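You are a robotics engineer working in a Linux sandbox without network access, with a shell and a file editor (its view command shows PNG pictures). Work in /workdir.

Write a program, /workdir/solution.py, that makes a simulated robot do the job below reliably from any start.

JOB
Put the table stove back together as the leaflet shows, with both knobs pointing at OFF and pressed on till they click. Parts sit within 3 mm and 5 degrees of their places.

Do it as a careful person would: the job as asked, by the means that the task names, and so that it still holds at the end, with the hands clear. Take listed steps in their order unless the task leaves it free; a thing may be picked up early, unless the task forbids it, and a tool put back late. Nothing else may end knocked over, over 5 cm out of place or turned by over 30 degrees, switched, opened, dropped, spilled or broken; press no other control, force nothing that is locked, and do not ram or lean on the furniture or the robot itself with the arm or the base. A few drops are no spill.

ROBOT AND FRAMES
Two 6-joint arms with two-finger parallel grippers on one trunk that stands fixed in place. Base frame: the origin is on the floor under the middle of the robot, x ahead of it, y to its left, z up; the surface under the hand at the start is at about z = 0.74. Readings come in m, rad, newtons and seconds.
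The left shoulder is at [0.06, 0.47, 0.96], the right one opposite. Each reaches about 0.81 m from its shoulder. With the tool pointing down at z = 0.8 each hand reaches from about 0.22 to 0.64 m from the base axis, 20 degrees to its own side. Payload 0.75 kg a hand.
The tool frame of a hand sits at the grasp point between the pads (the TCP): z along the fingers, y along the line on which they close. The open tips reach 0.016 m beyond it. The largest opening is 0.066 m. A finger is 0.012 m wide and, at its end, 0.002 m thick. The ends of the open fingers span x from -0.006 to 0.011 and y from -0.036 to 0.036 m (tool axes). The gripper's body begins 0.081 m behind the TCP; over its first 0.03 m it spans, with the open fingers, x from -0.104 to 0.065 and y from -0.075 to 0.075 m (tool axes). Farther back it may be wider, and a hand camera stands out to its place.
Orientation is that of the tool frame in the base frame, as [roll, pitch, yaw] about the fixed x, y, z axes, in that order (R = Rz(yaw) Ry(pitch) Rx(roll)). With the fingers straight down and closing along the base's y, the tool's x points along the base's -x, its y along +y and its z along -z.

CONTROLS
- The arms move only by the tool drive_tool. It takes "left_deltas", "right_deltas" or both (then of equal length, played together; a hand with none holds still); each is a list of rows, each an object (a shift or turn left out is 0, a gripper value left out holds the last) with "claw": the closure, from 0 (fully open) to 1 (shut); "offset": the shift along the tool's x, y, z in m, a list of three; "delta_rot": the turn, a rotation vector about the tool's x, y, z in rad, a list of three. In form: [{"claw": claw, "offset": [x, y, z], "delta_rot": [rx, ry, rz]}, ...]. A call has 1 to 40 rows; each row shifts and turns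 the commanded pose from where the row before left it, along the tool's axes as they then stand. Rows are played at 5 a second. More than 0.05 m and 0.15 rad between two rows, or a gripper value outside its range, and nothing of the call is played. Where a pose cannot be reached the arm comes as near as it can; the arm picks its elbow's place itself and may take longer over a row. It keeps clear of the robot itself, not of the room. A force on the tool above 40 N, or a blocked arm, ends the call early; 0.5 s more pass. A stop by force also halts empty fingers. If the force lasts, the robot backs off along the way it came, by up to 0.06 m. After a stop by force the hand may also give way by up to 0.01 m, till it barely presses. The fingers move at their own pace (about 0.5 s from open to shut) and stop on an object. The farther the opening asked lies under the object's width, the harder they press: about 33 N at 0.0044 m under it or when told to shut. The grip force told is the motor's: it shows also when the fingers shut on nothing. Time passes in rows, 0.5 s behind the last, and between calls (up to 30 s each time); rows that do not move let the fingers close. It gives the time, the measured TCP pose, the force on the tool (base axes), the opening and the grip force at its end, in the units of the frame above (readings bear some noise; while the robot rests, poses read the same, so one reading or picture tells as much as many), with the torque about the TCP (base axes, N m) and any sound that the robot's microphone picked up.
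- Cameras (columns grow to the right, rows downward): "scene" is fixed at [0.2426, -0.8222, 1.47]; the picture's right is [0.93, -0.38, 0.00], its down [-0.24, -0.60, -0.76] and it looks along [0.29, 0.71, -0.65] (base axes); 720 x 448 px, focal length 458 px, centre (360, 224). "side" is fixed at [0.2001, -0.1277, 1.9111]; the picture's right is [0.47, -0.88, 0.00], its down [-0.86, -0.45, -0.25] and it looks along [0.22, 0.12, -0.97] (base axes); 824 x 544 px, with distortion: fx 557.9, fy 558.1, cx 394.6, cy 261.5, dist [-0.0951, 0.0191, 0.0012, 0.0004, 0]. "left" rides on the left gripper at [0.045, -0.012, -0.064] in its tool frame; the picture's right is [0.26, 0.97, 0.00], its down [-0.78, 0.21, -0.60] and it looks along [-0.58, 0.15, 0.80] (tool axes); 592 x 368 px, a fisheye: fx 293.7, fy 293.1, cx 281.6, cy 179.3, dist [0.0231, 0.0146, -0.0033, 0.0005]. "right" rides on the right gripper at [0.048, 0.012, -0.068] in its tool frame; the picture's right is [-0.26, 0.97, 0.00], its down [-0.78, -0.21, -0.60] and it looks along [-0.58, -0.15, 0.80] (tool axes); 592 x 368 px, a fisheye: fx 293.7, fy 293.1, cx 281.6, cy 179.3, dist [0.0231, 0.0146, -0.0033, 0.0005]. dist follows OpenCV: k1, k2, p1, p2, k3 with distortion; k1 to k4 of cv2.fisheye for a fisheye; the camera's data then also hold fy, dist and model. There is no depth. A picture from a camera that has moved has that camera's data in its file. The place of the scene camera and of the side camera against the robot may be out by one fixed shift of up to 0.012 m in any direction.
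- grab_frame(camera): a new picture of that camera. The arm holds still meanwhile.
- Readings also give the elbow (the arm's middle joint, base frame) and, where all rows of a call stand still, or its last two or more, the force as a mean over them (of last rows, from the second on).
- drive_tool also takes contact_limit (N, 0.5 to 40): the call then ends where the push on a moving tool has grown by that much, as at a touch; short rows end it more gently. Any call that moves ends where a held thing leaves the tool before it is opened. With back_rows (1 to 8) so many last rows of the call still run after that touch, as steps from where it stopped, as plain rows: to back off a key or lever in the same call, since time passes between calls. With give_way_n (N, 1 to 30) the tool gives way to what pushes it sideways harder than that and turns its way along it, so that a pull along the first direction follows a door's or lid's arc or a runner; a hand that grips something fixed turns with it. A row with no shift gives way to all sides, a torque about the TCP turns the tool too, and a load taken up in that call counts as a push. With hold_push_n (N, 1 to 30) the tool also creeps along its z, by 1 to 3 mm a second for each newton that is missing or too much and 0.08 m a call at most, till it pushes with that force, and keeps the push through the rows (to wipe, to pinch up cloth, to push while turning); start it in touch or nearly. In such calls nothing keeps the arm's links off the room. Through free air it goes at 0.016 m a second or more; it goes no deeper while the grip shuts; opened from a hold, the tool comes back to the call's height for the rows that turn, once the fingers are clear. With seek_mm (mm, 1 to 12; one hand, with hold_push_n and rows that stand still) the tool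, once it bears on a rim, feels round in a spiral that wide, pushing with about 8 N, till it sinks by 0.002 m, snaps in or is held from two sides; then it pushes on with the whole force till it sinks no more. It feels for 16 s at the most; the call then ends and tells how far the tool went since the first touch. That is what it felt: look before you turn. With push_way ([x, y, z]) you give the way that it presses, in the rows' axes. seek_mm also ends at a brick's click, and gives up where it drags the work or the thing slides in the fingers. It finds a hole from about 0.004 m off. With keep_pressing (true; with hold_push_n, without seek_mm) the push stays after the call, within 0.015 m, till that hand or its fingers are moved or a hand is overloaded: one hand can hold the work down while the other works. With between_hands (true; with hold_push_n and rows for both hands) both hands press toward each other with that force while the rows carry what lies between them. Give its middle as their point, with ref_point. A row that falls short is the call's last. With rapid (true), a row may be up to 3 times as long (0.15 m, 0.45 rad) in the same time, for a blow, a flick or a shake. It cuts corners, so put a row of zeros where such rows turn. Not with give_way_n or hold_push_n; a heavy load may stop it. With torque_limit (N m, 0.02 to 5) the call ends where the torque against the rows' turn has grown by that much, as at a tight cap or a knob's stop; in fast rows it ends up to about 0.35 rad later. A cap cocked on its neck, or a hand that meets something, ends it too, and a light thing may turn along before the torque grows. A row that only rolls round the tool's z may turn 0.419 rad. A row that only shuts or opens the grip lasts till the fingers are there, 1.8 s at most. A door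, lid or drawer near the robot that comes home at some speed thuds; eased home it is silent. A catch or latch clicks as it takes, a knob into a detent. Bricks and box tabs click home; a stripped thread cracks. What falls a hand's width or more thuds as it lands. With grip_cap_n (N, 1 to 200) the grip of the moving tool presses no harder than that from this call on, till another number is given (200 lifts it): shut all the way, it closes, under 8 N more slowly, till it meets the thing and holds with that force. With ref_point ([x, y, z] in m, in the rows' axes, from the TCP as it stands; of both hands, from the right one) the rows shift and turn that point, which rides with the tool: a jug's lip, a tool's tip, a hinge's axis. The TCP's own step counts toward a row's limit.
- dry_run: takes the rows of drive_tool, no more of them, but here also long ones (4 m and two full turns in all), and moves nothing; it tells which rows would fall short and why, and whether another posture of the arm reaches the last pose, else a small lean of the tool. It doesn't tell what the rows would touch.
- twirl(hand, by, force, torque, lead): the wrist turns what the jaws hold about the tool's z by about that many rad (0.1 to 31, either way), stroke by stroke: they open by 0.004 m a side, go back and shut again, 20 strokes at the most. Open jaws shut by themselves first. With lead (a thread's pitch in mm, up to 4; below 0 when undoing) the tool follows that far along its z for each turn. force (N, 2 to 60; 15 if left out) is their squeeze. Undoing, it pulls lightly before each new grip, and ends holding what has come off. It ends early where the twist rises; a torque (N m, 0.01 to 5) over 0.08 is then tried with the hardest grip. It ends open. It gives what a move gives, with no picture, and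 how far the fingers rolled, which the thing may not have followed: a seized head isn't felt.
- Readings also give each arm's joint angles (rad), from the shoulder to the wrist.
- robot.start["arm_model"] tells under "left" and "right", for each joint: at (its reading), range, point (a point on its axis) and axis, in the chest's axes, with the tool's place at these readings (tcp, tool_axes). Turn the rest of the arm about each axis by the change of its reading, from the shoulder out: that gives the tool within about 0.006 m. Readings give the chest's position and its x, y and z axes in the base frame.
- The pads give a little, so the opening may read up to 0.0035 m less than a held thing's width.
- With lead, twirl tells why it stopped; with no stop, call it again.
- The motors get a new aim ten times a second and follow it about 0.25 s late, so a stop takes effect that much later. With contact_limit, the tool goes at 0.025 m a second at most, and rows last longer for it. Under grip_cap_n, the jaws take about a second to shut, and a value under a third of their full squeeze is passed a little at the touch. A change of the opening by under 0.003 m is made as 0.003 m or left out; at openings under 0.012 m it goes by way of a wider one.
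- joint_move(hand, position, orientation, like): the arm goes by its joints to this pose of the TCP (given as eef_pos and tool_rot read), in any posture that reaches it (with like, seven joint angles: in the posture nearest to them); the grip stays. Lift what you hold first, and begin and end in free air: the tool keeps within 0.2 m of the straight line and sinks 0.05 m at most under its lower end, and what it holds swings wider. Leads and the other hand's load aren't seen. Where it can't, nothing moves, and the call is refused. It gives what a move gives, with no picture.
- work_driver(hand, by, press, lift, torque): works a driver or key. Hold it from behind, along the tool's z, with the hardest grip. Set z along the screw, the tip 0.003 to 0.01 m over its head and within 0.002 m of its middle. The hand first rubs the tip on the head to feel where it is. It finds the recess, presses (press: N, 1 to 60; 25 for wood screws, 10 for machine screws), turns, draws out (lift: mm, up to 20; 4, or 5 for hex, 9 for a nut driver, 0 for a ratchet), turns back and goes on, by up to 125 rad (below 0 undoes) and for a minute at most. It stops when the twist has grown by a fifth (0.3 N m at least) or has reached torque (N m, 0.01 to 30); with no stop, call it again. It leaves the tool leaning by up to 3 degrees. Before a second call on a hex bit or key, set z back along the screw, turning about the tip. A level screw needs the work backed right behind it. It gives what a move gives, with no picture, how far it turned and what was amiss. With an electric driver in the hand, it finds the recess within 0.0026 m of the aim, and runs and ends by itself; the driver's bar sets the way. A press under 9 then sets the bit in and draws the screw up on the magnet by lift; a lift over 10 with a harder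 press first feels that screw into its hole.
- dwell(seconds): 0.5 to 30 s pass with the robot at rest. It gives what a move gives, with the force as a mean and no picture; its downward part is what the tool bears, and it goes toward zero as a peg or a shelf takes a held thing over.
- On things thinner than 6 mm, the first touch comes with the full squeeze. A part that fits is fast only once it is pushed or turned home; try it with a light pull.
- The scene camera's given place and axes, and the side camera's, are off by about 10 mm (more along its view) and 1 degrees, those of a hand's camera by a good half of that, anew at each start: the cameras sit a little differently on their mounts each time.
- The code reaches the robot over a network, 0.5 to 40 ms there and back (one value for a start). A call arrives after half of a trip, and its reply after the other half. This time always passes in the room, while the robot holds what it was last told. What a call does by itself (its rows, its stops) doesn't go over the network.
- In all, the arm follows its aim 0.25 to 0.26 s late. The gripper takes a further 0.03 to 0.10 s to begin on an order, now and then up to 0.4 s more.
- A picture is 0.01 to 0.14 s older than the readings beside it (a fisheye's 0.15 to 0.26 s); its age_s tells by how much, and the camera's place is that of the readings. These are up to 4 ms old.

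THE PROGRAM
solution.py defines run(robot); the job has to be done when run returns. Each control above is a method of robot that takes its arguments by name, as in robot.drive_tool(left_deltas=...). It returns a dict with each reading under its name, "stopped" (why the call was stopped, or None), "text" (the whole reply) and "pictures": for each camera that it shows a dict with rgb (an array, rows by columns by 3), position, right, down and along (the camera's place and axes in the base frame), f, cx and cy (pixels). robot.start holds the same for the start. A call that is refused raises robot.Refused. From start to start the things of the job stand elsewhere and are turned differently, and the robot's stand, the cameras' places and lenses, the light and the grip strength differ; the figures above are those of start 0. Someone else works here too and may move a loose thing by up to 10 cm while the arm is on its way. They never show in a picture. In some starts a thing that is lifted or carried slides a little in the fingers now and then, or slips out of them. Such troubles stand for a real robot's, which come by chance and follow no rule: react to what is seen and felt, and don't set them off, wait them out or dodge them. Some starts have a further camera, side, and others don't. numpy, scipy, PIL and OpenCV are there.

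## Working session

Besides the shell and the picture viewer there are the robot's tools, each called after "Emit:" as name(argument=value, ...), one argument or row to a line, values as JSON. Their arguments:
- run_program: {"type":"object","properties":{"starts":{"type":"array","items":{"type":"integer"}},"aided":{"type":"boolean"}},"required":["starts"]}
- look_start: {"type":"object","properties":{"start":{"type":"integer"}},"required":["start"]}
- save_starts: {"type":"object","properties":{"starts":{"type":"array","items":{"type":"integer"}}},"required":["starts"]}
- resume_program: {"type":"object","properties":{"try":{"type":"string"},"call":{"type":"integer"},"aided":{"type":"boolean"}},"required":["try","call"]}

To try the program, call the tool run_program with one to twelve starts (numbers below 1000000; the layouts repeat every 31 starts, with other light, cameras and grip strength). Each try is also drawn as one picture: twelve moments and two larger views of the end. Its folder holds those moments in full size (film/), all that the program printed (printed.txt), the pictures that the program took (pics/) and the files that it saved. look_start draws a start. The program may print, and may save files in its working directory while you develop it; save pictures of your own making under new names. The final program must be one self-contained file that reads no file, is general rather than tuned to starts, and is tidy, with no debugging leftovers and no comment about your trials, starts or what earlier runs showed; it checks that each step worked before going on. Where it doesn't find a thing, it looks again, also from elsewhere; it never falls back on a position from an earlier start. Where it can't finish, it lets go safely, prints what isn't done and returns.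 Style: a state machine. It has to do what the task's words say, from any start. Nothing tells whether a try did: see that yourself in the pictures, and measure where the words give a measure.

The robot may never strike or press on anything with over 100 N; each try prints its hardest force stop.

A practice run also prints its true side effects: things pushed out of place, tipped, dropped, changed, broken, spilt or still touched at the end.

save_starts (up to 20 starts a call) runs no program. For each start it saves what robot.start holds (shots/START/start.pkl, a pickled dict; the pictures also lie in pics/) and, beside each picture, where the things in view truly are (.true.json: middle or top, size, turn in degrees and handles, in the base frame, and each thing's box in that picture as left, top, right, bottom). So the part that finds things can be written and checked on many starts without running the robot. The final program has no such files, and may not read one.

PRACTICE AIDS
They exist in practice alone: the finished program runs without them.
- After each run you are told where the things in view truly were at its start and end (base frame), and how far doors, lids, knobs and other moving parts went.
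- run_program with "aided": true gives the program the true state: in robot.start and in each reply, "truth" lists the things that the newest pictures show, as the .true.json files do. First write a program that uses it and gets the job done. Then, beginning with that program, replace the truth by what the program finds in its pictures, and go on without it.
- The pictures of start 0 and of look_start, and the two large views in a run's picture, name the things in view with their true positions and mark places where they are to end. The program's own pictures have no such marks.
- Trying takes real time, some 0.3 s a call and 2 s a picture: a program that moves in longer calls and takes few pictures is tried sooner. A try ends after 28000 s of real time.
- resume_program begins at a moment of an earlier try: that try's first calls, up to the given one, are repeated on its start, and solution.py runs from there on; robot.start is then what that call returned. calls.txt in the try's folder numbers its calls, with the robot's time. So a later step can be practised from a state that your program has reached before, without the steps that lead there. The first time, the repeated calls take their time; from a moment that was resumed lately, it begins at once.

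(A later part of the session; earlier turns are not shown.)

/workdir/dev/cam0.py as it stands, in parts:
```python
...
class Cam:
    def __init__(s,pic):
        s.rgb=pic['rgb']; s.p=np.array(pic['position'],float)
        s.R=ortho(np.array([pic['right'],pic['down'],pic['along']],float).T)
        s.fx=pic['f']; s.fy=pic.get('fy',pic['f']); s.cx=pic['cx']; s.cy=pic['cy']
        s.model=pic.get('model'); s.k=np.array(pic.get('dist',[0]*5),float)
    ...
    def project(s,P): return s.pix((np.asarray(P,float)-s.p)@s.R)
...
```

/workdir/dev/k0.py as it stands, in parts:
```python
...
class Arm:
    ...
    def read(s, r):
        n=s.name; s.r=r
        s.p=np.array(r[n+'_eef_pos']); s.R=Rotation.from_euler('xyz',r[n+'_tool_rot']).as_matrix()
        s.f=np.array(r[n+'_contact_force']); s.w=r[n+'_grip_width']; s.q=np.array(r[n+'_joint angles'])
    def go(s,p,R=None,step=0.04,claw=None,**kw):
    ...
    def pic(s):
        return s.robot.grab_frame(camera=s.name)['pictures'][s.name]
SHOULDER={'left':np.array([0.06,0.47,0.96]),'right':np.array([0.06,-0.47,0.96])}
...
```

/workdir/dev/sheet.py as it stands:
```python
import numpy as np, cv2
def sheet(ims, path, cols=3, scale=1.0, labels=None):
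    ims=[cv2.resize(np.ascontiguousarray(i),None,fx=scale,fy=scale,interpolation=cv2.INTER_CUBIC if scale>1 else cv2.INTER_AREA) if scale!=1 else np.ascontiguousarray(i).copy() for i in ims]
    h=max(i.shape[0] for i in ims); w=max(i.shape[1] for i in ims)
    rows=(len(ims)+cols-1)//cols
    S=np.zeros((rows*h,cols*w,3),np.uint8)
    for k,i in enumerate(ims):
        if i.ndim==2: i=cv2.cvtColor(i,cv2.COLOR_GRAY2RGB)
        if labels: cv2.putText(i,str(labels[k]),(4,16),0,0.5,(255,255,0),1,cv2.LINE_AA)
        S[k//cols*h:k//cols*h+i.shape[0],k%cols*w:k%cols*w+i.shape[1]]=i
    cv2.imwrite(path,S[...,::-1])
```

```bash
cd /workdir/dev; python3 -c "
import pickle
from cam0 import *; from sheet import sheet
L=pickle.load(open('../runs/005_start16/log.pkl','rb'))
G=[l for l in L if l['tag']=='grip']
g=lambda x:(255*(x/255.)**0.55).astype('uint8')
ims=[]
for l in [G[0],G[2],G[5],G[7]]:
    c=Cam(l['pic']); print(l['hand'],l['w'],np.round(l['R'].T@(c.p-l['p']),4),np.round((l['R'].T@c.R).T,3).tolist())
    im=cv2.resize(g(c.rgb)[60:330,120:480],None,fx=2.5,fy=2.5,interpolation=cv2.INTER_CUBIC)
    for sy in(-1,1):
      for x in (-0.006,0.006):
       for z in (0.016,0,-0.03):
        uv=c.project(l['p']+l['R']@[x,sy*l['w']/2,z]); cv2.circle(im,(int((uv[0]-120)*2.5),int((uv[1]-60)*2.5)),3,(0,255,0),-1)
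    ims.append(im)
sheet(ims,'../pics/z.png',2)
print([l['w'] for l in G])
"
```

```text
right 0.066 [ 0.0479  0.0127 -0.0671] [[-0.257, 0.966, -0.0], [-0.775, -0.206, -0.597], [-0.577, -0.153, 0.802]]
right 0.0329 [ 0.0476  0.0123 -0.0674] [[-0.256, 0.967, 0.0], [-0.775, -0.205, -0.597], [-0.577, -0.153, 0.802]]
left 0.066 [ 0.0472 -0.0135 -0.0677] [[0.256, 0.967, 0.0], [-0.775, 0.206, -0.597], [-0.577, 0.153, 0.802]]
left 0.0329 [ 0.0471 -0.0137 -0.0676] [[0.256, 0.967, 0.0], [-0.776, 0.206, -0.596], [-0.577, 0.152, 0.803]]
[0.066, 0.0499, 0.0329, 0.017, 0.0, 0.066, 0.0499, 0.0329, 0.017, 0.0]
```

View /workdir/pics/z.png

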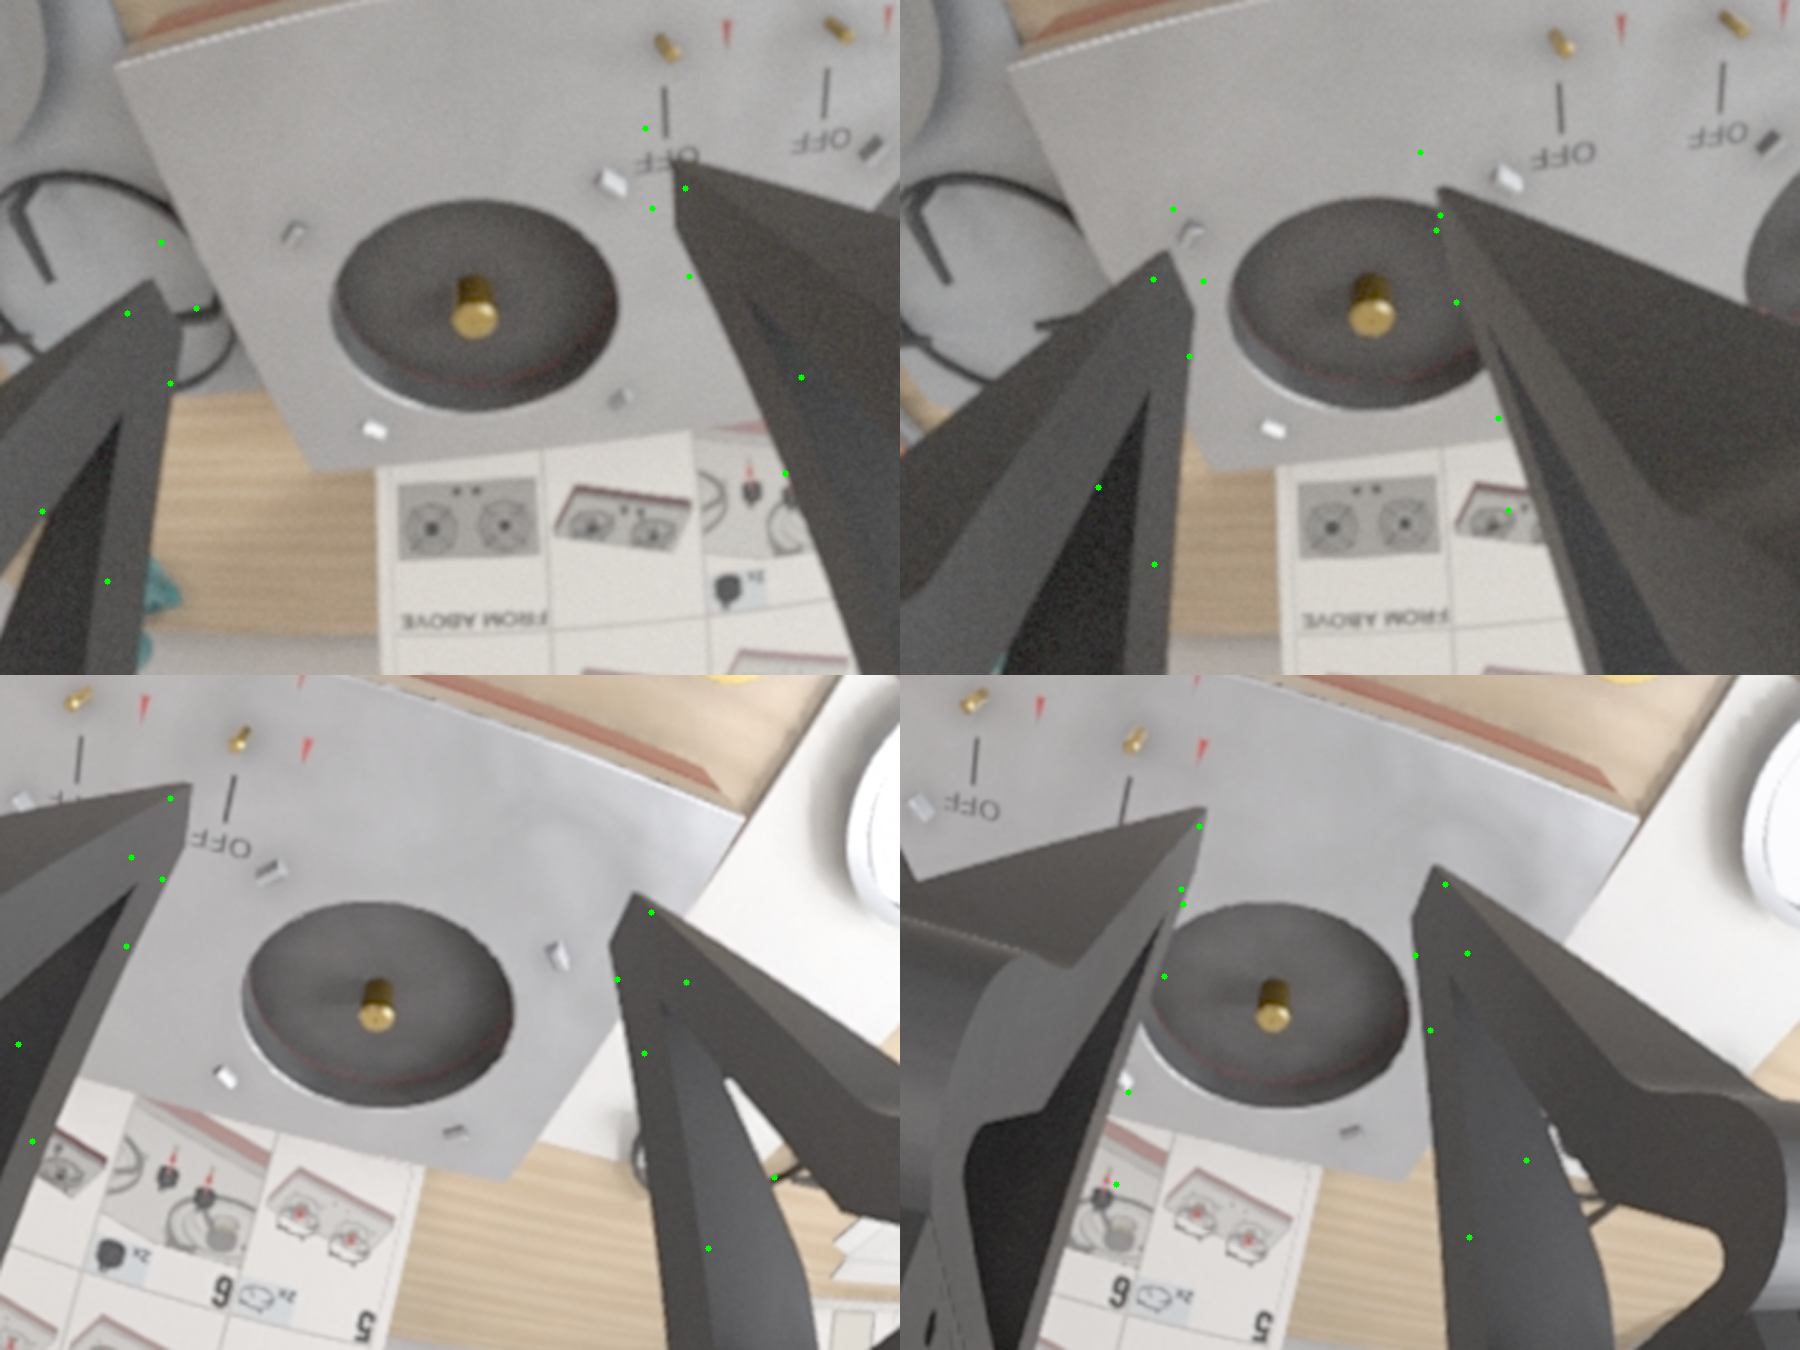

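```bash
cd /workdir/dev; cat > p1_geom.py <<'E'
import math

import cv2
import numpy as np
from scipy.spatial.transform import Rotation

# ---------------------------------------------------------------------------
# Poses: 4 x 4 matrices, lengths in metres, angles in radians
# ---------------------------------------------------------------------------

UP = np.array([0.0, 0.0, 1.0])
DEG = math.pi / 180
MM = 0.001


def rot(vector):
    return cv2.Rodrigues(np.asarray(vector, float))[0]


def rotvec(matrix):
    return Rotation.from_matrix(matrix).as_rotvec()


def rot_x(angle):
    c, s = math.cos(angle), math.sin(angle)
    return np.array([[1.0, 0, 0], [0, c, -s], [0, s, c]])


def rot_y(angle):
    c, s = math.cos(angle), math.sin(angle)
    return np.array([[c, 0, s], [0, 1.0, 0], [-s, 0, c]])


def rot_z(angle):
    c, s = math.cos(angle), math.sin(angle)
    return np.array([[c, -s, 0], [s, c, 0], [0, 0, 1.0]])


def pose(position=(0, 0, 0), axes=None):
    result = np.eye(4)
    result[:3, 3] = position
    if axes is not None:
        result[:3, :3] = axes
    return result


def inverse(frame):
    return pose(-frame[:3, :3].T @ frame[:3, 3], frame[:3, :3].T)


def apply(frame, points):
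    return np.asarray(points, float) @ frame[:3, :3].T + frame[:3, 3]


def nudged(frame, step):
    """The frame shifted by step[:3] and turned by step[3:], both in its own axes."""
    return frame @ pose(step[:3], rot(step[3:]))


def difference(frame, other):
    """The step that nudges the frame onto the other."""
    between = inverse(frame) @ other
    return np.concatenate([between[:3, 3], rotvec(between[:3, :3])])


def shifted(frame, shift):
    return pose(frame[:3, 3] + shift, frame[:3, :3])


def blend(start, end, share):
    turn = rotvec(start[:3, :3].T @ end[:3, :3])
    return pose(start[:3, 3] + share * (end[:3, 3] - start[:3, 3]), start[:3, :3] @ rot(share * turn))


def norm(vector):
    return float(np.linalg.norm(vector))


def unit(vector):
    return vector / (np.linalg.norm(vector, axis=-1, keepdims=True) + 1e-12)


def wrap(angle, period=2 * math.pi):
    return (angle + period / 2) % period - period / 2


def tilt_of(frame):
    return math.acos(max(-1.0, min(1.0, frame[2, 2])))


def swing(start, end):
    """The shortest turn that takes one direction to another."""
    axis = np.cross(start, end)
    if norm(axis) < 1e-9 and start @ end < 0:
        return rot(unit(np.cross(start, [0.6, 0.7, 0.3])) * math.pi)
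    return rot(unit(axis) * math.atan2(norm(axis), start @ end))


def levelled(frame):
    return pose(frame[:3, 3], swing(frame[:3, 2], UP) @ frame[:3, :3])


def yaw_of(frame):
    axes = levelled(frame)
    return math.atan2(axes[1, 0], axes[0, 0])

E
cat > v0.py <<'E'
from p1_geom import *
ANY,DARK,LIGHT,GOLD,RED=range(5)
CONTRAST=np.array([[0,0,0],[.33,.34,.33],[-.33,-.34,-.33],[-.6,-.4,1.0],[-1.0,.6,.4]],np.float32)
class View:
    def __init__(s,pic):
        s.rgb=pic['rgb']; s.img=cv2.GaussianBlur(pic['rgb'].astype(np.float32),(0,0),0.7)
        s.f=np.array([pic['f'],pic['fy']]); s.c=np.array([pic['cx'],pic['cy']]); s.k=np.array(pic['dist'])
        u,_,v=np.linalg.svd(np.array([pic['right'],pic['down'],pic['along']],float).T)
        s.told=pose(pic['position'],u@v)
        s.free=np.zeros(s.rgb.shape[:2],np.uint8); s.free[3:-3,3:-3]=1
    def pix(s,X):
        r=np.hypot(X[...,0],X[...,1])+1e-12; t=np.arctan2(r,X[...,2]); t2=t*t; k=s.k
        g=t*(1+t2*(k[0]+t2*(k[1]+t2*(k[2]+t2*k[3]))))/r
        return X[...,:2]*g[...,None]*s.f+s.c
    def isfree(s,uv):
        h,w=s.free.shape
        return s.free[np.clip(np.rint(uv[...,1]).astype(int),0,h-1),np.clip(np.rint(uv[...,0]).astype(int),0,w-1)]>0
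    def normals(s,X,T):
        uv=s.pix(X); t=unit(s.pix(X+1e-4*T)-uv); return uv,np.stack([-t[...,1],t[...,0]],-1)
    def edges(s,uv,n,kind,reach):
        steps=np.arange(-reach-1.5,reach+1.6,0.5); t=np.stack([n[:,1],-n[:,0]],-1)
        pts=uv[:,None]+steps[None,:,None]*n[:,None]
        prof=0
        for a in (-1.2,0,1.2):
            m=(pts+a*t[:,None]).astype(np.float32); prof=prof+cv2.remap(s.img,m,None,cv2.INTER_LINEAR,borderMode=cv2.BORDER_REPLICATE)/3
        d=(prof[:,4:]-prof[:,:-4])/2
        resp=np.where((kind==ANY)[:,None],np.sqrt((d*d).mean(-1)),np.einsum('nkc,nc->nk',d,CONTRAST[kind]))
        a,b,c=resp[:,:-2],resp[:,1:-1],resp[:,2:]
        peak=(b>a)&(b>=c)&(b>1.2)&s.isfree(pts[:,3:-3])
        off=steps[3:-3]+0.25*(a-c)/np.minimum(a-2*b+c,-1e-6)
        st=np.where(peak,b,0); o=np.argsort(-st,1)[:,:3]
        return np.take_along_axis(off,o,1),np.take_along_axis(st,o,1)
def ring(c,r,n,kind,a0=0,a1=2*math.pi):
    a=a0+(np.arange(n)+0.5)/n*(a1-a0); d=np.stack([np.cos(a),np.sin(a),0*a],1)
    return np.array(c)+r*d,np.stack([-d[:,1],d[:,0],0*a],1),np.full(n,kind)
def line(a,b,n,kind):
    a,b=np.array(a,float),np.array(b,float); t=(np.arange(n)+0.5)/n
    return a+t[:,None]*(b-a),np.tile(unit(b-a),(n,1)),np.full(n,kind)
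def join(cs): return tuple(np.concatenate(x) for x in zip(*cs))
def choose(off,st,cur,scale):
    w=st/(st+4)*np.sqrt(st/(st.max(1,keepdims=True)+1e-6))/(1+((off-cur[:,None])/scale)**2)**2
    k=w.argmax(1); i=np.arange(len(k)); return off[i,k]-cur,w[i,k]
def fit(view,outline,T,sig,reaches=(8,5,3,2)):
    """T: object in camera"""
    T0=T.copy(); W=np.diag(1/np.array(sig)**2)
    for reach in reaches:
        P,Tn,kind=outline(inverse(T)[:3,3]); uv,n=view.normals(apply(T,P),Tn@T[:3,:3].T)
        ok=view.isfree(uv)
        if ok.sum()<8: return T,np.eye(6),0,0
        P,uv,n,kind=P[ok],uv[ok],n[ok],kind[ok]
        off,st=view.edges(uv,n,kind,reach)
        J=np.stack([((view.pix(apply(nudged(T,e*1e-5),P))-uv)*n).sum(1)/1e-5 for e in np.eye(6)],1)
        x=np.zeros(6); d0=difference(T0,T)
        for scale in (reach,reach*0.7,reach*0.5,reach*0.4):
            r,w=choose(off,st,J@x,scale); H=(J.T*w)@J
            x+=np.linalg.solve(H+W,(J.T*w)@r-W@(d0+x))
        T=nudged(T,x)
    good=(abs(r)<1)&(w>0.1)
    return T,H,good.mean(),good.sum()
def draw(view,outline,T,im=None,col=(0,255,0),z=1):
    if im is None: im=cv2.resize((255*(view.rgb/255.)**0.7).astype('uint8'),None,fx=z,fy=z,interpolation=cv2.INTER_CUBIC)
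    P,Tn,kind=outline(inverse(T)[:3,3]); uv=view.pix(apply(T,P))
    for (u,v),f in zip(uv,view.isfree(uv)):
        if abs(u)<1e4 and abs(v)<1e4: cv2.circle(im,(int(((u+.5)*z-.5)*8),int(((v+.5)*z-.5)*8)),8,col if f else (255,0,255),-1,cv2.LINE_AA,3)
    return im
E
cat > t_fing.py <<'E'
from v0 import *
import pickle
from scipy.optimize import least_squares
from sheet import sheet
def toolpose(d,h): return pose(d[h+'_eef_pos'],Rotation.from_euler('xyz',d[h+'_tool_rot']).as_matrix())
cams={}
for s in range(31):
    d=pickle.load(open(f'../shots/{s}/start.pkl','rb'))
    for h in('left','right'):
        v=View(d['pictures'][h]); cams[s,h]=dict(M0=inverse(toolpose(d,h))@v.told,views=[(v,d[h+'_grip_width'])])
for s in (0,3,16):
    for l in pickle.load(open(f'../runs/005_start{s}/log.pkl','rb')):
        if l['tag']=='grip' and l['w']>0.03: cams[s,l['hand']]['views'].append((View(l['pic']),l['w']))
for h in ('left','right'):
    P=np.array([c['M0'][:3,3] for k,c in cams.items() if k[1]==h]); print(h,P.mean(0),P.std(0))
def finger(g,w):
    xa,xb,zt,th,dx1,dx2,dy2=g; cs=[]
    for s in(1,-1):
        A=np.array([xa,s*w/2,zt]);B=np.array([xb,s*w/2,zt]); A2=A+[0,s*th,0]
        d1=np.array([dx1,0,-1]); d2=np.array([dx2,s*dy2,-1])
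        for a,b,n in ((A2+d2*0.024,A2+d2*0.001,14),(A+(B-A)*.12,B+(A-B)*.12,6),(B+d1*0.002,B+d1*0.05,16)):
            cs.append(line(*((a,b) if s>0 else (b,a)),n,DARK))
    return join(cs)
g=np.array([0.007,-0.004,0.016,0.002,-0.1,0.25,0.5])
def score(v,P,Tn,T):
    uv,n=v.normals(apply(T,P),Tn@T[:3,:3].T); L=v.img.mean(2)
    sm=lambda p: cv2.remap(L,p[None].astype(np.float32),None,cv2.INTER_LINEAR)[0]
    return np.clip(np.log((sm(uv+3*n)+5)/(sm(uv-3*n)+5)),-.3,.4).mean()
for rnd in range(4):
    obs=[]
    for k,c in cams.items():
        v,w=c['views'][0]; P,Tn,_=finger(g,w)
        if rnd<2:
            T0=inverse(c['M0']); best=max(((score(v,P,Tn,shifted(T0,[a,b,cc])),a,b,cc) for a in np.arange(-12,13,1.5)*MM for b in np.arange(-12,13,1.5)*MM for cc in (-.006,0,.006)))
            c['T']=shifted(T0,best[1:])
        T,H,q,n=fit(v,lambda e:finger(g,w),c['T'],[.006]*3+[.015]*3,(10,6,4,3) if rnd<2 else (3,2)); c['T']=T; c['q']=q
        for v,w in c['views']:
            P,Tn,kind=finger(g,w); uv,n=v.normals(apply(T,P),Tn@T[:3,:3].T)
            off,st=v.edges(uv,n,kind,[8,5,3,2][rnd]); r,wt=choose(off,st,np.zeros(len(P)),[8,5,3,2][rnd]); obs.append((k,v,w,uv+n*r[:,None],n,wt*v.isfree(uv)))
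    keys=list(cams)
    def res(x):
        out=[]
        Ts={k:nudged(cams[k]['T'],x[7+6*i:13+6*i]) for i,k in enumerate(keys)}
        Pw={}
        for k,v,w,t,n,wt in obs:
            if w not in Pw: Pw[w]=finger(x[:7],w)[0]
            out.append(((v.pix(apply(Ts[k],Pw[w]))-t)*n).sum(1)*np.sqrt(wt))
        for k in keys: out.append(difference(cams[k]['M0'],inverse(Ts[k]))/([.004]*3+[.008]*3))
        return np.concatenate(out)
    from scipy.sparse import lil_matrix
    N=len(res(np.r_[g,np.zeros(6*len(keys))])); S=lil_matrix((N,7+6*len(keys))); S[:,:7]=1; o=0
    for ob in obs: i=keys.index(ob[0]); S[o:o+72,7+6*i:13+6*i]=1; o+=72
    for i in range(len(keys)): S[o:o+6,7+6*i:13+6*i]=1; o+=6
    r=least_squares(res,np.r_[g,np.zeros(6*len(keys))],jac_sparsity=S,loss='soft_l1',x_scale='jac',max_nfev=25)
    g=r.x[:7]
    for i,k in enumerate(keys): cams[k]['T']=nudged(cams[k]['T'],r.x[7+6*i:13+6*i])
    D=np.array([difference(c['M0'],inverse(c['T'])) for c in cams.values()])
    print(rnd,np.round(g,4),np.median(abs(r.fun)),np.round(D.mean(0),4),np.round(D.std(0),4),np.round(np.sort([c['q'] for c in cams.values()])[::8],2))
pickle.dump({k:inverse(c['T']) for k,c in cams.items()},open('mounts.pkl','wb'))
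ims=[]
for k in [(16,'right'),(16,'left'),(3,'right'),(5,'left')]:
    v,w=cams[k]['views'][-1]; ims.append(draw(v,lambda e:finger(g,w),cams[k]['T'],z=2)[100:640,240:1000])
sheet(ims,'../pics/z.png',2)
E
time python3 t_fing.py
```

```text
left [ 0.0473978  -0.01265685 -0.06769091] [0.00092692 0.00085714 0.00065646]
right [ 0.04752141  0.01255425 -0.0672377 ] [0.00032721 0.00024559 0.00018616]
0 [ 0.0095 -0.0011  0.017  -0.0003 -0.1682  0.2494  0.2691] 0.19601339850674027 [0.0005 0.0006 0.0007 0.0051 0.0019 0.0013] [0.004  0.0033 0.0054 0.0104 0.0322 0.011 ] [0.47 0.72 0.75 0.78 0.79 0.82 0.86 0.89]
1 [ 0.0095 -0.0009  0.0168  0.     -0.171   0.2456  0.3006] 0.177921507451826 [0.0005 0.0006 0.0006 0.0051 0.0028 0.002 ] [0.004  0.0032 0.0054 0.0106 0.032  0.0115] [0.64 0.9  0.93 0.96 0.97 0.97 0.99 1.  ]
2 [ 9.500e-03 -8.000e-04  1.680e-02  3.000e-04 -1.711e-01  2.435e-01
  3.037e-01] 0.15641971956718284 [0.0004 0.0006 0.0006 0.0048 0.0028 0.0019] [0.004  0.0032 0.0055 0.0101 0.0328 0.011 ] [0.62 0.9  0.94 0.96 0.97 0.97 0.99 1.  ]
3 [ 0.0095 -0.0008  0.0168  0.0004 -0.1712  0.2434  0.3017] 0.13829606771171737 [0.0004 0.0005 0.0006 0.0047 0.0027 0.0018] [0.004  0.0033 0.0055 0.0099 0.0329 0.0107] [0.71 0.9  0.94 0.96 0.97 0.99 0.99 1.  ]
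real	6m46.794s
user	6m44.263s
sys	0m0.582s
```

View /workdir/pics/z.png

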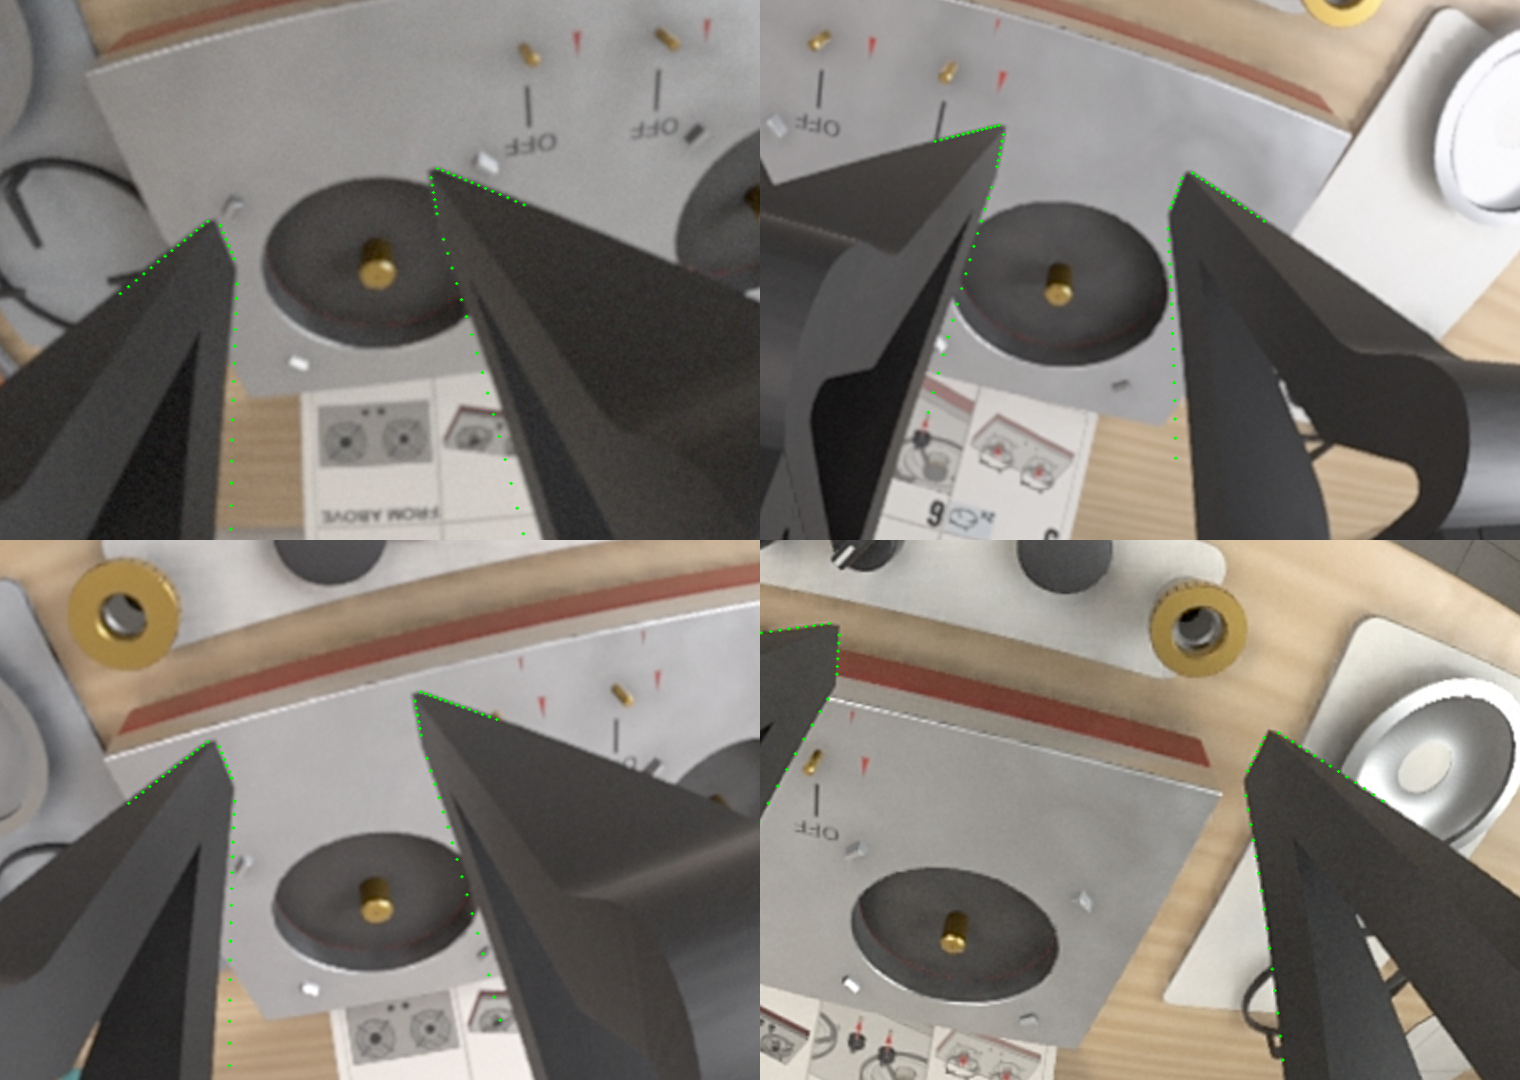

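```bash
cd /workdir/dev; cat > bundle.py <<'E'
from v0 import *
def bundle(g,gsig,items,poses,priors,reach,iters=4):
    """items: (key, view, fn(g,eye)->(P,T,kind)); poses[key]: object in camera; priors[key]=(T0,sig) on inverse pose"""
    keys=list(poses); ng=len(g); N=ng+6*len(keys); Ls=[]
    for key,v,fn in items:
        T=poses[key]; eye=inverse(T)[:3,3]; P,Tn,kind=fn(g,eye); uv,n=v.normals(apply(T,P),Tn@T[:3,:3].T); ok=v.isfree(uv)
        if ok.sum()<5: continue
        off,st=v.edges(uv[ok],n[ok],kind[ok],reach)
        Js=[]
        for e in np.eye(ng):
            P2=fn(g+e*1e-6,eye)[0]
            Js.append(((v.pix(apply(T,P2))-uv)*n).sum(1)/1e-6 if len(P2)==len(P) else np.zeros(len(P)))
        Js+= [((v.pix(apply(nudged(T,e*1e-6),P))-uv)*n).sum(1)/1e-6 for e in np.eye(6)]
        i=keys.index(key); Ls.append((np.r_[np.arange(ng),ng+6*i+np.arange(6)],np.stack(Js,1)[ok],off,st))
    x=np.zeros(N)
    Pr=[]
    for i,k in enumerate(keys):
        f=priors[k]; r0=f(poses[k]); Jp=np.stack([(f(nudged(poses[k],e*1e-6))-r0)/1e-6 for e in np.eye(6)],1); Pr.append((r0,Jp))
    for sc in np.linspace(1,0.4,iters)*reach:
        H=np.zeros((N,N)); b=np.zeros(N); rs=[]
        for idx,J,off,st in Ls:
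            r,w=choose(off,st,J@x[idx],sc); H[np.ix_(idx,idx)]+=(J.T*w)@J; b[idx]+=(J.T*w)@r; rs.append(r[w>0.05])
        H[:ng,:ng]+=np.diag(1/np.array(gsig)**2); b[:ng]-=x[:ng]/np.array(gsig)**2
        for i,(r0,Jp) in enumerate(Pr):
            s=slice(ng+6*i,ng+6*i+6); H[s,s]+=Jp.T@Jp; b[s]-=Jp.T@(r0+Jp@x[s])
        x+=np.linalg.solve(H,b)
    for i,k in enumerate(keys): poses[k]=nudged(poses[k],x[ng+6*i:ng+6*i+6])
    return g+x[:ng],np.median(abs(np.concatenate(rs)))
E
python3 - <<'E'
import re
s=open('t_fing.py').read()
s=s[:s.index('def finger')]+'''
from bundle import bundle
def finger(g,w):
    xa,xb,zt,th,dx1,dx2,dy2,dy1,w0=g; cs=[]
    for s in(1,-1):
        A=np.array([xa,s*(w/2+w0),zt]);B=np.array([xb,s*(w/2+w0),zt]); A2=A+[0,s*th,0]
        d1=np.array([dx1,s*dy1,-1]); d2=np.array([dx2,s*dy2,-1])
        for a,b,n in ((A2+d2*0.024,A2+d2*0.001,14),(A+(B-A)*.12,B+(A-B)*.12,6),(B+d1*0.002,B+d1*0.05,16)):
            cs.append(line(*((a,b) if s>0 else (b,a)),n,DARK))
    return join(cs)
g=np.array([0.0095,-0.0008,0.0168,0.0004,-0.1712,0.2434,0.3017,0,0])
Ms=pickle.load(open('mounts.pkl','rb'))
poses={k:inverse(Ms[k]) for k in cams}
priors={k:(lambda T,c=c:difference(c['M0'],inverse(T))/([.005]*3+[.012]*3)) for k,c in cams.items()}
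items=[(k,v,(lambda g,e,w=w:finger(g,w))) for k,c in cams.items() for v,w in c['views']]
for reach in (8,8,8,6,6,4,4,3,3,2,2,2):
    g,m=bundle(g,[.01,.01,.01,.01,1,1,1,1,.01],items,poses,priors,reach)
    D=np.array([difference(c['M0'],inverse(poses[k])) for k,c in cams.items()])
np.set_printoptions(suppress=True,precision=4,linewidth=150)
print(g,m,D.mean(0),D.std(0))
for k in cams:
    if len(cams[k]['views'])>1: print(k,difference(cams[k]['M0'],inverse(poses[k])))
pickle.dump({k:inverse(T) for k,T in poses.items()},open('mounts2.pkl','wb'))
ims=[]
for k in [(16,'right'),(16,'left'),(3,'right'),(5,'left')]:
    v,w=cams[k]['views'][-1]; ims.append(draw(v,lambda e:finger(g,w),poses[k],z=2)[100:640,240:1000])
sheet(ims,'../pics/z.png',2)
'''
open('t_fing2.py','w').write(s)
E
time python3 t_fing2.py
```

```text
left [ 0.0473978  -0.01265685 -0.06769091] [0.00092692 0.00085714 0.00065646]
right [ 0.04752141  0.01255425 -0.0672377 ] [0.00032721 0.00024559 0.00018616]
[ 0.0095 -0.0003  0.016   0.0021 -0.3632  0.1998  0.4318  0.1002 -0.    ] 0.08514429609389156 [ 0.0006 -0.     -0.     -0.0003  0.0009  0.0013] [0.0034 0.0038 0.0059 0.0054 0.0061 0.0056]
(0, 'left') [-0.003   0.0031 -0.0167  0.0037  0.0073  0.0005]
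(0, 'right') [-0.0031 -0.0024 -0.0014 -0.0077 -0.0151  0.0045]
(3, 'left') [-0.0005 -0.0069  0.0127  0.0062  0.0042  0.0053]
(3, 'right') [-0.0011 -0.005  -0.003  -0.0012  0.0068  0.0006]
(16, 'left') [ 0.0005  0.0022 -0.0106  0.0073  0.0063 -0.0028]
(16, 'right') [-0.0011 -0.0078  0.004   0.0018 -0.0037 -0.0016]
real	0m3.606s
user	0m3.297s
sys	0m0.388s
```

```bash
cd /workdir/dev; cat >> v0.py <<'E'
def finger_outline(w):
    cs=[]
    for s in(1,-1):
        A=np.array([0.0095,s*w/2,0.016]);B=np.array([-0.0003,s*w/2,0.016]); A2=A+[0,s*0.0021,0]
        d1=np.array([-0.363,s*0.1,-1]); d2=np.array([0.2,s*0.432,-1])
        for a,b,n in ((A2+d2*0.024,A2+d2*0.001,14),(A+(B-A)*.12,B+(A-B)*.12,6),(B+d1*0.002,B+d1*0.05,16)):
            cs.append(line(*((a,b) if s>0 else (b,a)),n,DARK))
    return join(cs)
# (z, x0, x1, y0, y1) sections
FINGER=[(0.016,-0.0003,0.0095,0,0.0021),(-0.018,-0.0127,0.0163,0.0034,0.0168),(-0.022,-0.014,0.024,0.0038,0.022),(-0.030,-0.017,0.029,0.0046,0.028),(-0.044,-0.022,0.030,0.006,0.034),(-0.066,-0.030,0.020,0.008,0.05)]
def mask_fingers(view,M,w):
    T=inverse(M); m=np.zeros(view.free.shape,np.uint8); F=np.array(FINGER)
    zs=np.arange(0.016,-0.0661,-0.002); S=np.stack([np.interp(-zs,-F[:,0],F[:,k]) for k in range(5)],1)
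    for s in (1,-1):
        C=np.stack([np.stack([S[:,a],s*(w/2+S[:,b]),S[:,0]],1) for a in (1,2) for b in (3,4)],1)
        uv=view.pix(apply(T,C))
        for i in range(len(zs)-1): cv2.fillConvexPoly(m,cv2.convexHull(np.rint(uv[i:i+2].reshape(-1,2)).astype(np.int32)),1)
    m[335:]=1
    view.free[cv2.dilate(m,np.ones((7,7),np.uint8))>0]=0
    yy,xx=np.mgrid[:m.shape[0],:m.shape[1]]; view.free[np.hypot(xx-view.c[0],yy-view.c[1])>325]=0
def scan(view,outl,Ts,sigma):
    P,Tn,kind=outl
    g=cv2.GaussianBlur(np.log(view.img+25),(0,0),sigma); k=sigma*2.5/8
    gx=cv2.Sobel(g,-1,1,0)*k; gy=cv2.Sobel(g,-1,0,1)*k; h,w=view.free.shape
    out=[]
    for i in range(0,len(Ts),2000):
        T=Ts[i:i+2000]; X=P@T[:,:3,:3].transpose(0,2,1)+T[:,None,:3,3]
        uv,n=view.normals(X,Tn@T[:,:3,:3].transpose(0,2,1))
        u=np.clip(np.rint(uv[...,0]).astype(int),0,w-1); v=np.clip(np.rint(uv[...,1]).astype(int),0,h-1)
        d=gx[v,u]*n[...,:1]+gy[v,u]*n[...,1:]
        r=np.where(kind==ANY,np.sqrt((d*d).mean(-1)),(d*CONTRAST[kind]).sum(-1))
        out.append((r/(abs(r)+0.25)*view.free[v,u]).mean(1))
    return np.concatenate(out)
E
cat > t_stove.py <<'E'
from v0 import *
from bundle import bundle
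import pickle
from sheet import sheet
np.set_printoptions(suppress=True,precision=4,linewidth=150)
Ms=pickle.load(open('mounts2.pkl','rb'))
def poly(pts,n,kind): return [line(pts[i],pts[(i+1)%len(pts)],n[i],kind) for i in range(len(pts)) if n[i]]
def stove(g,eye=None):
    wx,wy,wr,wz,lx0,lx1,ly,lw,hx,hy,jz,jr1,jr2,tx0,tx1,ty,tw,sx,sz,sr,fx=g; cs=[]
    for s,jr in((1,jr1),(-1,jr2)):
        cs.append(ring([wx,s*wy,wz],wr,48,DARK))
        cs+=poly([[lx0,s*ly-lw,0],[lx1,s*ly-lw,0],[lx1,s*ly+lw,0],[lx0,s*ly+lw,0]],[5,1,5,1],DARK)
        cs+=poly([[tx0,s*ly+ty+tw,0],[tx0,s*ly+ty-tw,0],[tx1,s*ly+ty,0]],[2,3,3],RED)
        if eye is not None:
            for c,r,z0,z1,n in (([wx,s*wy],jr,jz-0.012,jz-0.002,3),([sx,s*ly],sr,0.002,sz-0.002,4)):
                a=math.atan2(eye[1]-c[1],eye[0]-c[0]); d=np.array([math.cos(a),math.sin(a),0]); t=np.array([-d[1],d[0],0]); C=np.array([*c,0])
                cs+=[line(C+r*t+z0*UP,C+r*t+z1*UP,n,GOLD),line(C-r*t+z1*UP,C-r*t+z0*UP,n,GOLD),ring(C+UP*(z1+0.002),r*.85,n,GOLD,a+2.2,a+4.08)]
    cs+=poly([[fx,-hy,0],[hx,-hy,0],[hx,hy,0],[fx,hy,0]],[14,24,14,24],ANY)
    return join(cs)
g=np.array([.0273,.1224,.067,0,-.0765,-.055,.033,.001,.13,.235,0.0,.009,.0105,-.102,-.089,.025,.002,-.095,.019,.003,-.13])
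names='wx,wy,wr,wz,lx0,lx1,ly,lw,hx,hy,jz,jr1,jr2,tx0,tx1,ty,tw,sx,sz,sr,fx'.split(',')
if __name__=='__main__':
  data={}; poses={}; priors={}
  for s in (0,3,16):
    for i,l in enumerate(pickle.load(open(f'../runs/005_start{s}/log.pkl','rb'))):
        if l['tag']!='cal': continue
        v=View(l['pic']); M=Ms[s,l['hand']]; mask_fingers(v,M,l['w']); l['pic']=None
        S=pose([*l['stove']['centre'][:2],0.805]); C=pose(l['p'],l['R'])@M; l['S']=S; l['M']=M
        Ci=inverse(C); Ts=np.array([Ci@S@pose([a,b,0],rot_z(y)) for a in np.arange(-30,31,5)*MM for b in np.arange(-30,31,5)*MM for y in np.arange(-8,9,2)*DEG])
        sc=scan(v,stove(g),Ts,3)
        best=max((fit(v,lambda e:stove(g),Ts[k],[.02]*3+[.06]*3,(14,10,7,5,3,2)) for k in np.argsort(-sc)[[0,3,10]]),key=lambda r:r[3])
        poses[s,i]=best[0]; l['qual']=best[2:]; data[s,i]=(v,l); priors[s,i]=lambda T,T0=Ci@S:difference(T0,T)/([.05]*3+[.2]*3)
  print(np.sort([l['qual'][0] for v,l in data.values()])[::8])
  items=[(k,v,stove) for k,(v,l) in data.items() if l['qual'][0]>.55]
  sig=np.full(len(g),0.003); sig[[8,9]]=1e-6
  for reach in (6,5,4,3,3,2,2):
    g,m=bundle(g,sig,items,poses,priors,reach)
  print(m,dict(zip(names,np.round(g*1000,2).tolist())))
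  out={}
  for k,(v,l) in data.items():
    T,H,q,n=fit(v,lambda e:stove(g,e),poses[k],[.02]*3+[.06]*3,(4,3,2)); l['T']=T; l['H']=H; l['qual']=q; out[k]=l
  pickle.dump((g,out),open('stovefit.pkl','wb'))
  ks=list(data)[::24]
  sheet([draw(data[k][0],lambda e:stove(g,e),data[k][1]['T']) for k in ks],'../pics/z.png',3,labels=[f"{k} {data[k][1]['qual']:.2f}" for k in ks])
E
time python3 t_stove.py
```

```text
[0.4248 0.7059 0.736  0.7481 0.7593 0.7674 0.7778 0.7852 0.7895 0.7923 0.7963 0.8024 0.8077 0.8099 0.8146 0.82   0.8252 0.8345 0.8395 0.844  0.8468
 0.8571 0.8645 0.8699 0.876  0.8844 0.9048]
0.1937696729911342 {'wx': 25.22, 'wy': 122.39, 'wr': 66.55, 'wz': -0.49, 'lx0': -78.0, 'lx1': -55.46, 'ly': 33.16, 'lw': 1.41, 'hx': 130.0, 'hy': 235.0, 'jz': 2.24, 'jr1': 7.28, 'jr2': 9.43, 'tx0': -101.64, 'tx1': -71.11, 'ty': 24.78, 'tw': 1.94, 'sx': -96.78, 'sz': 15.19, 'sr': 2.58, 'fx': -130.21}
real	0m51.782s
user	0m49.391s
sys	0m2.473s
```

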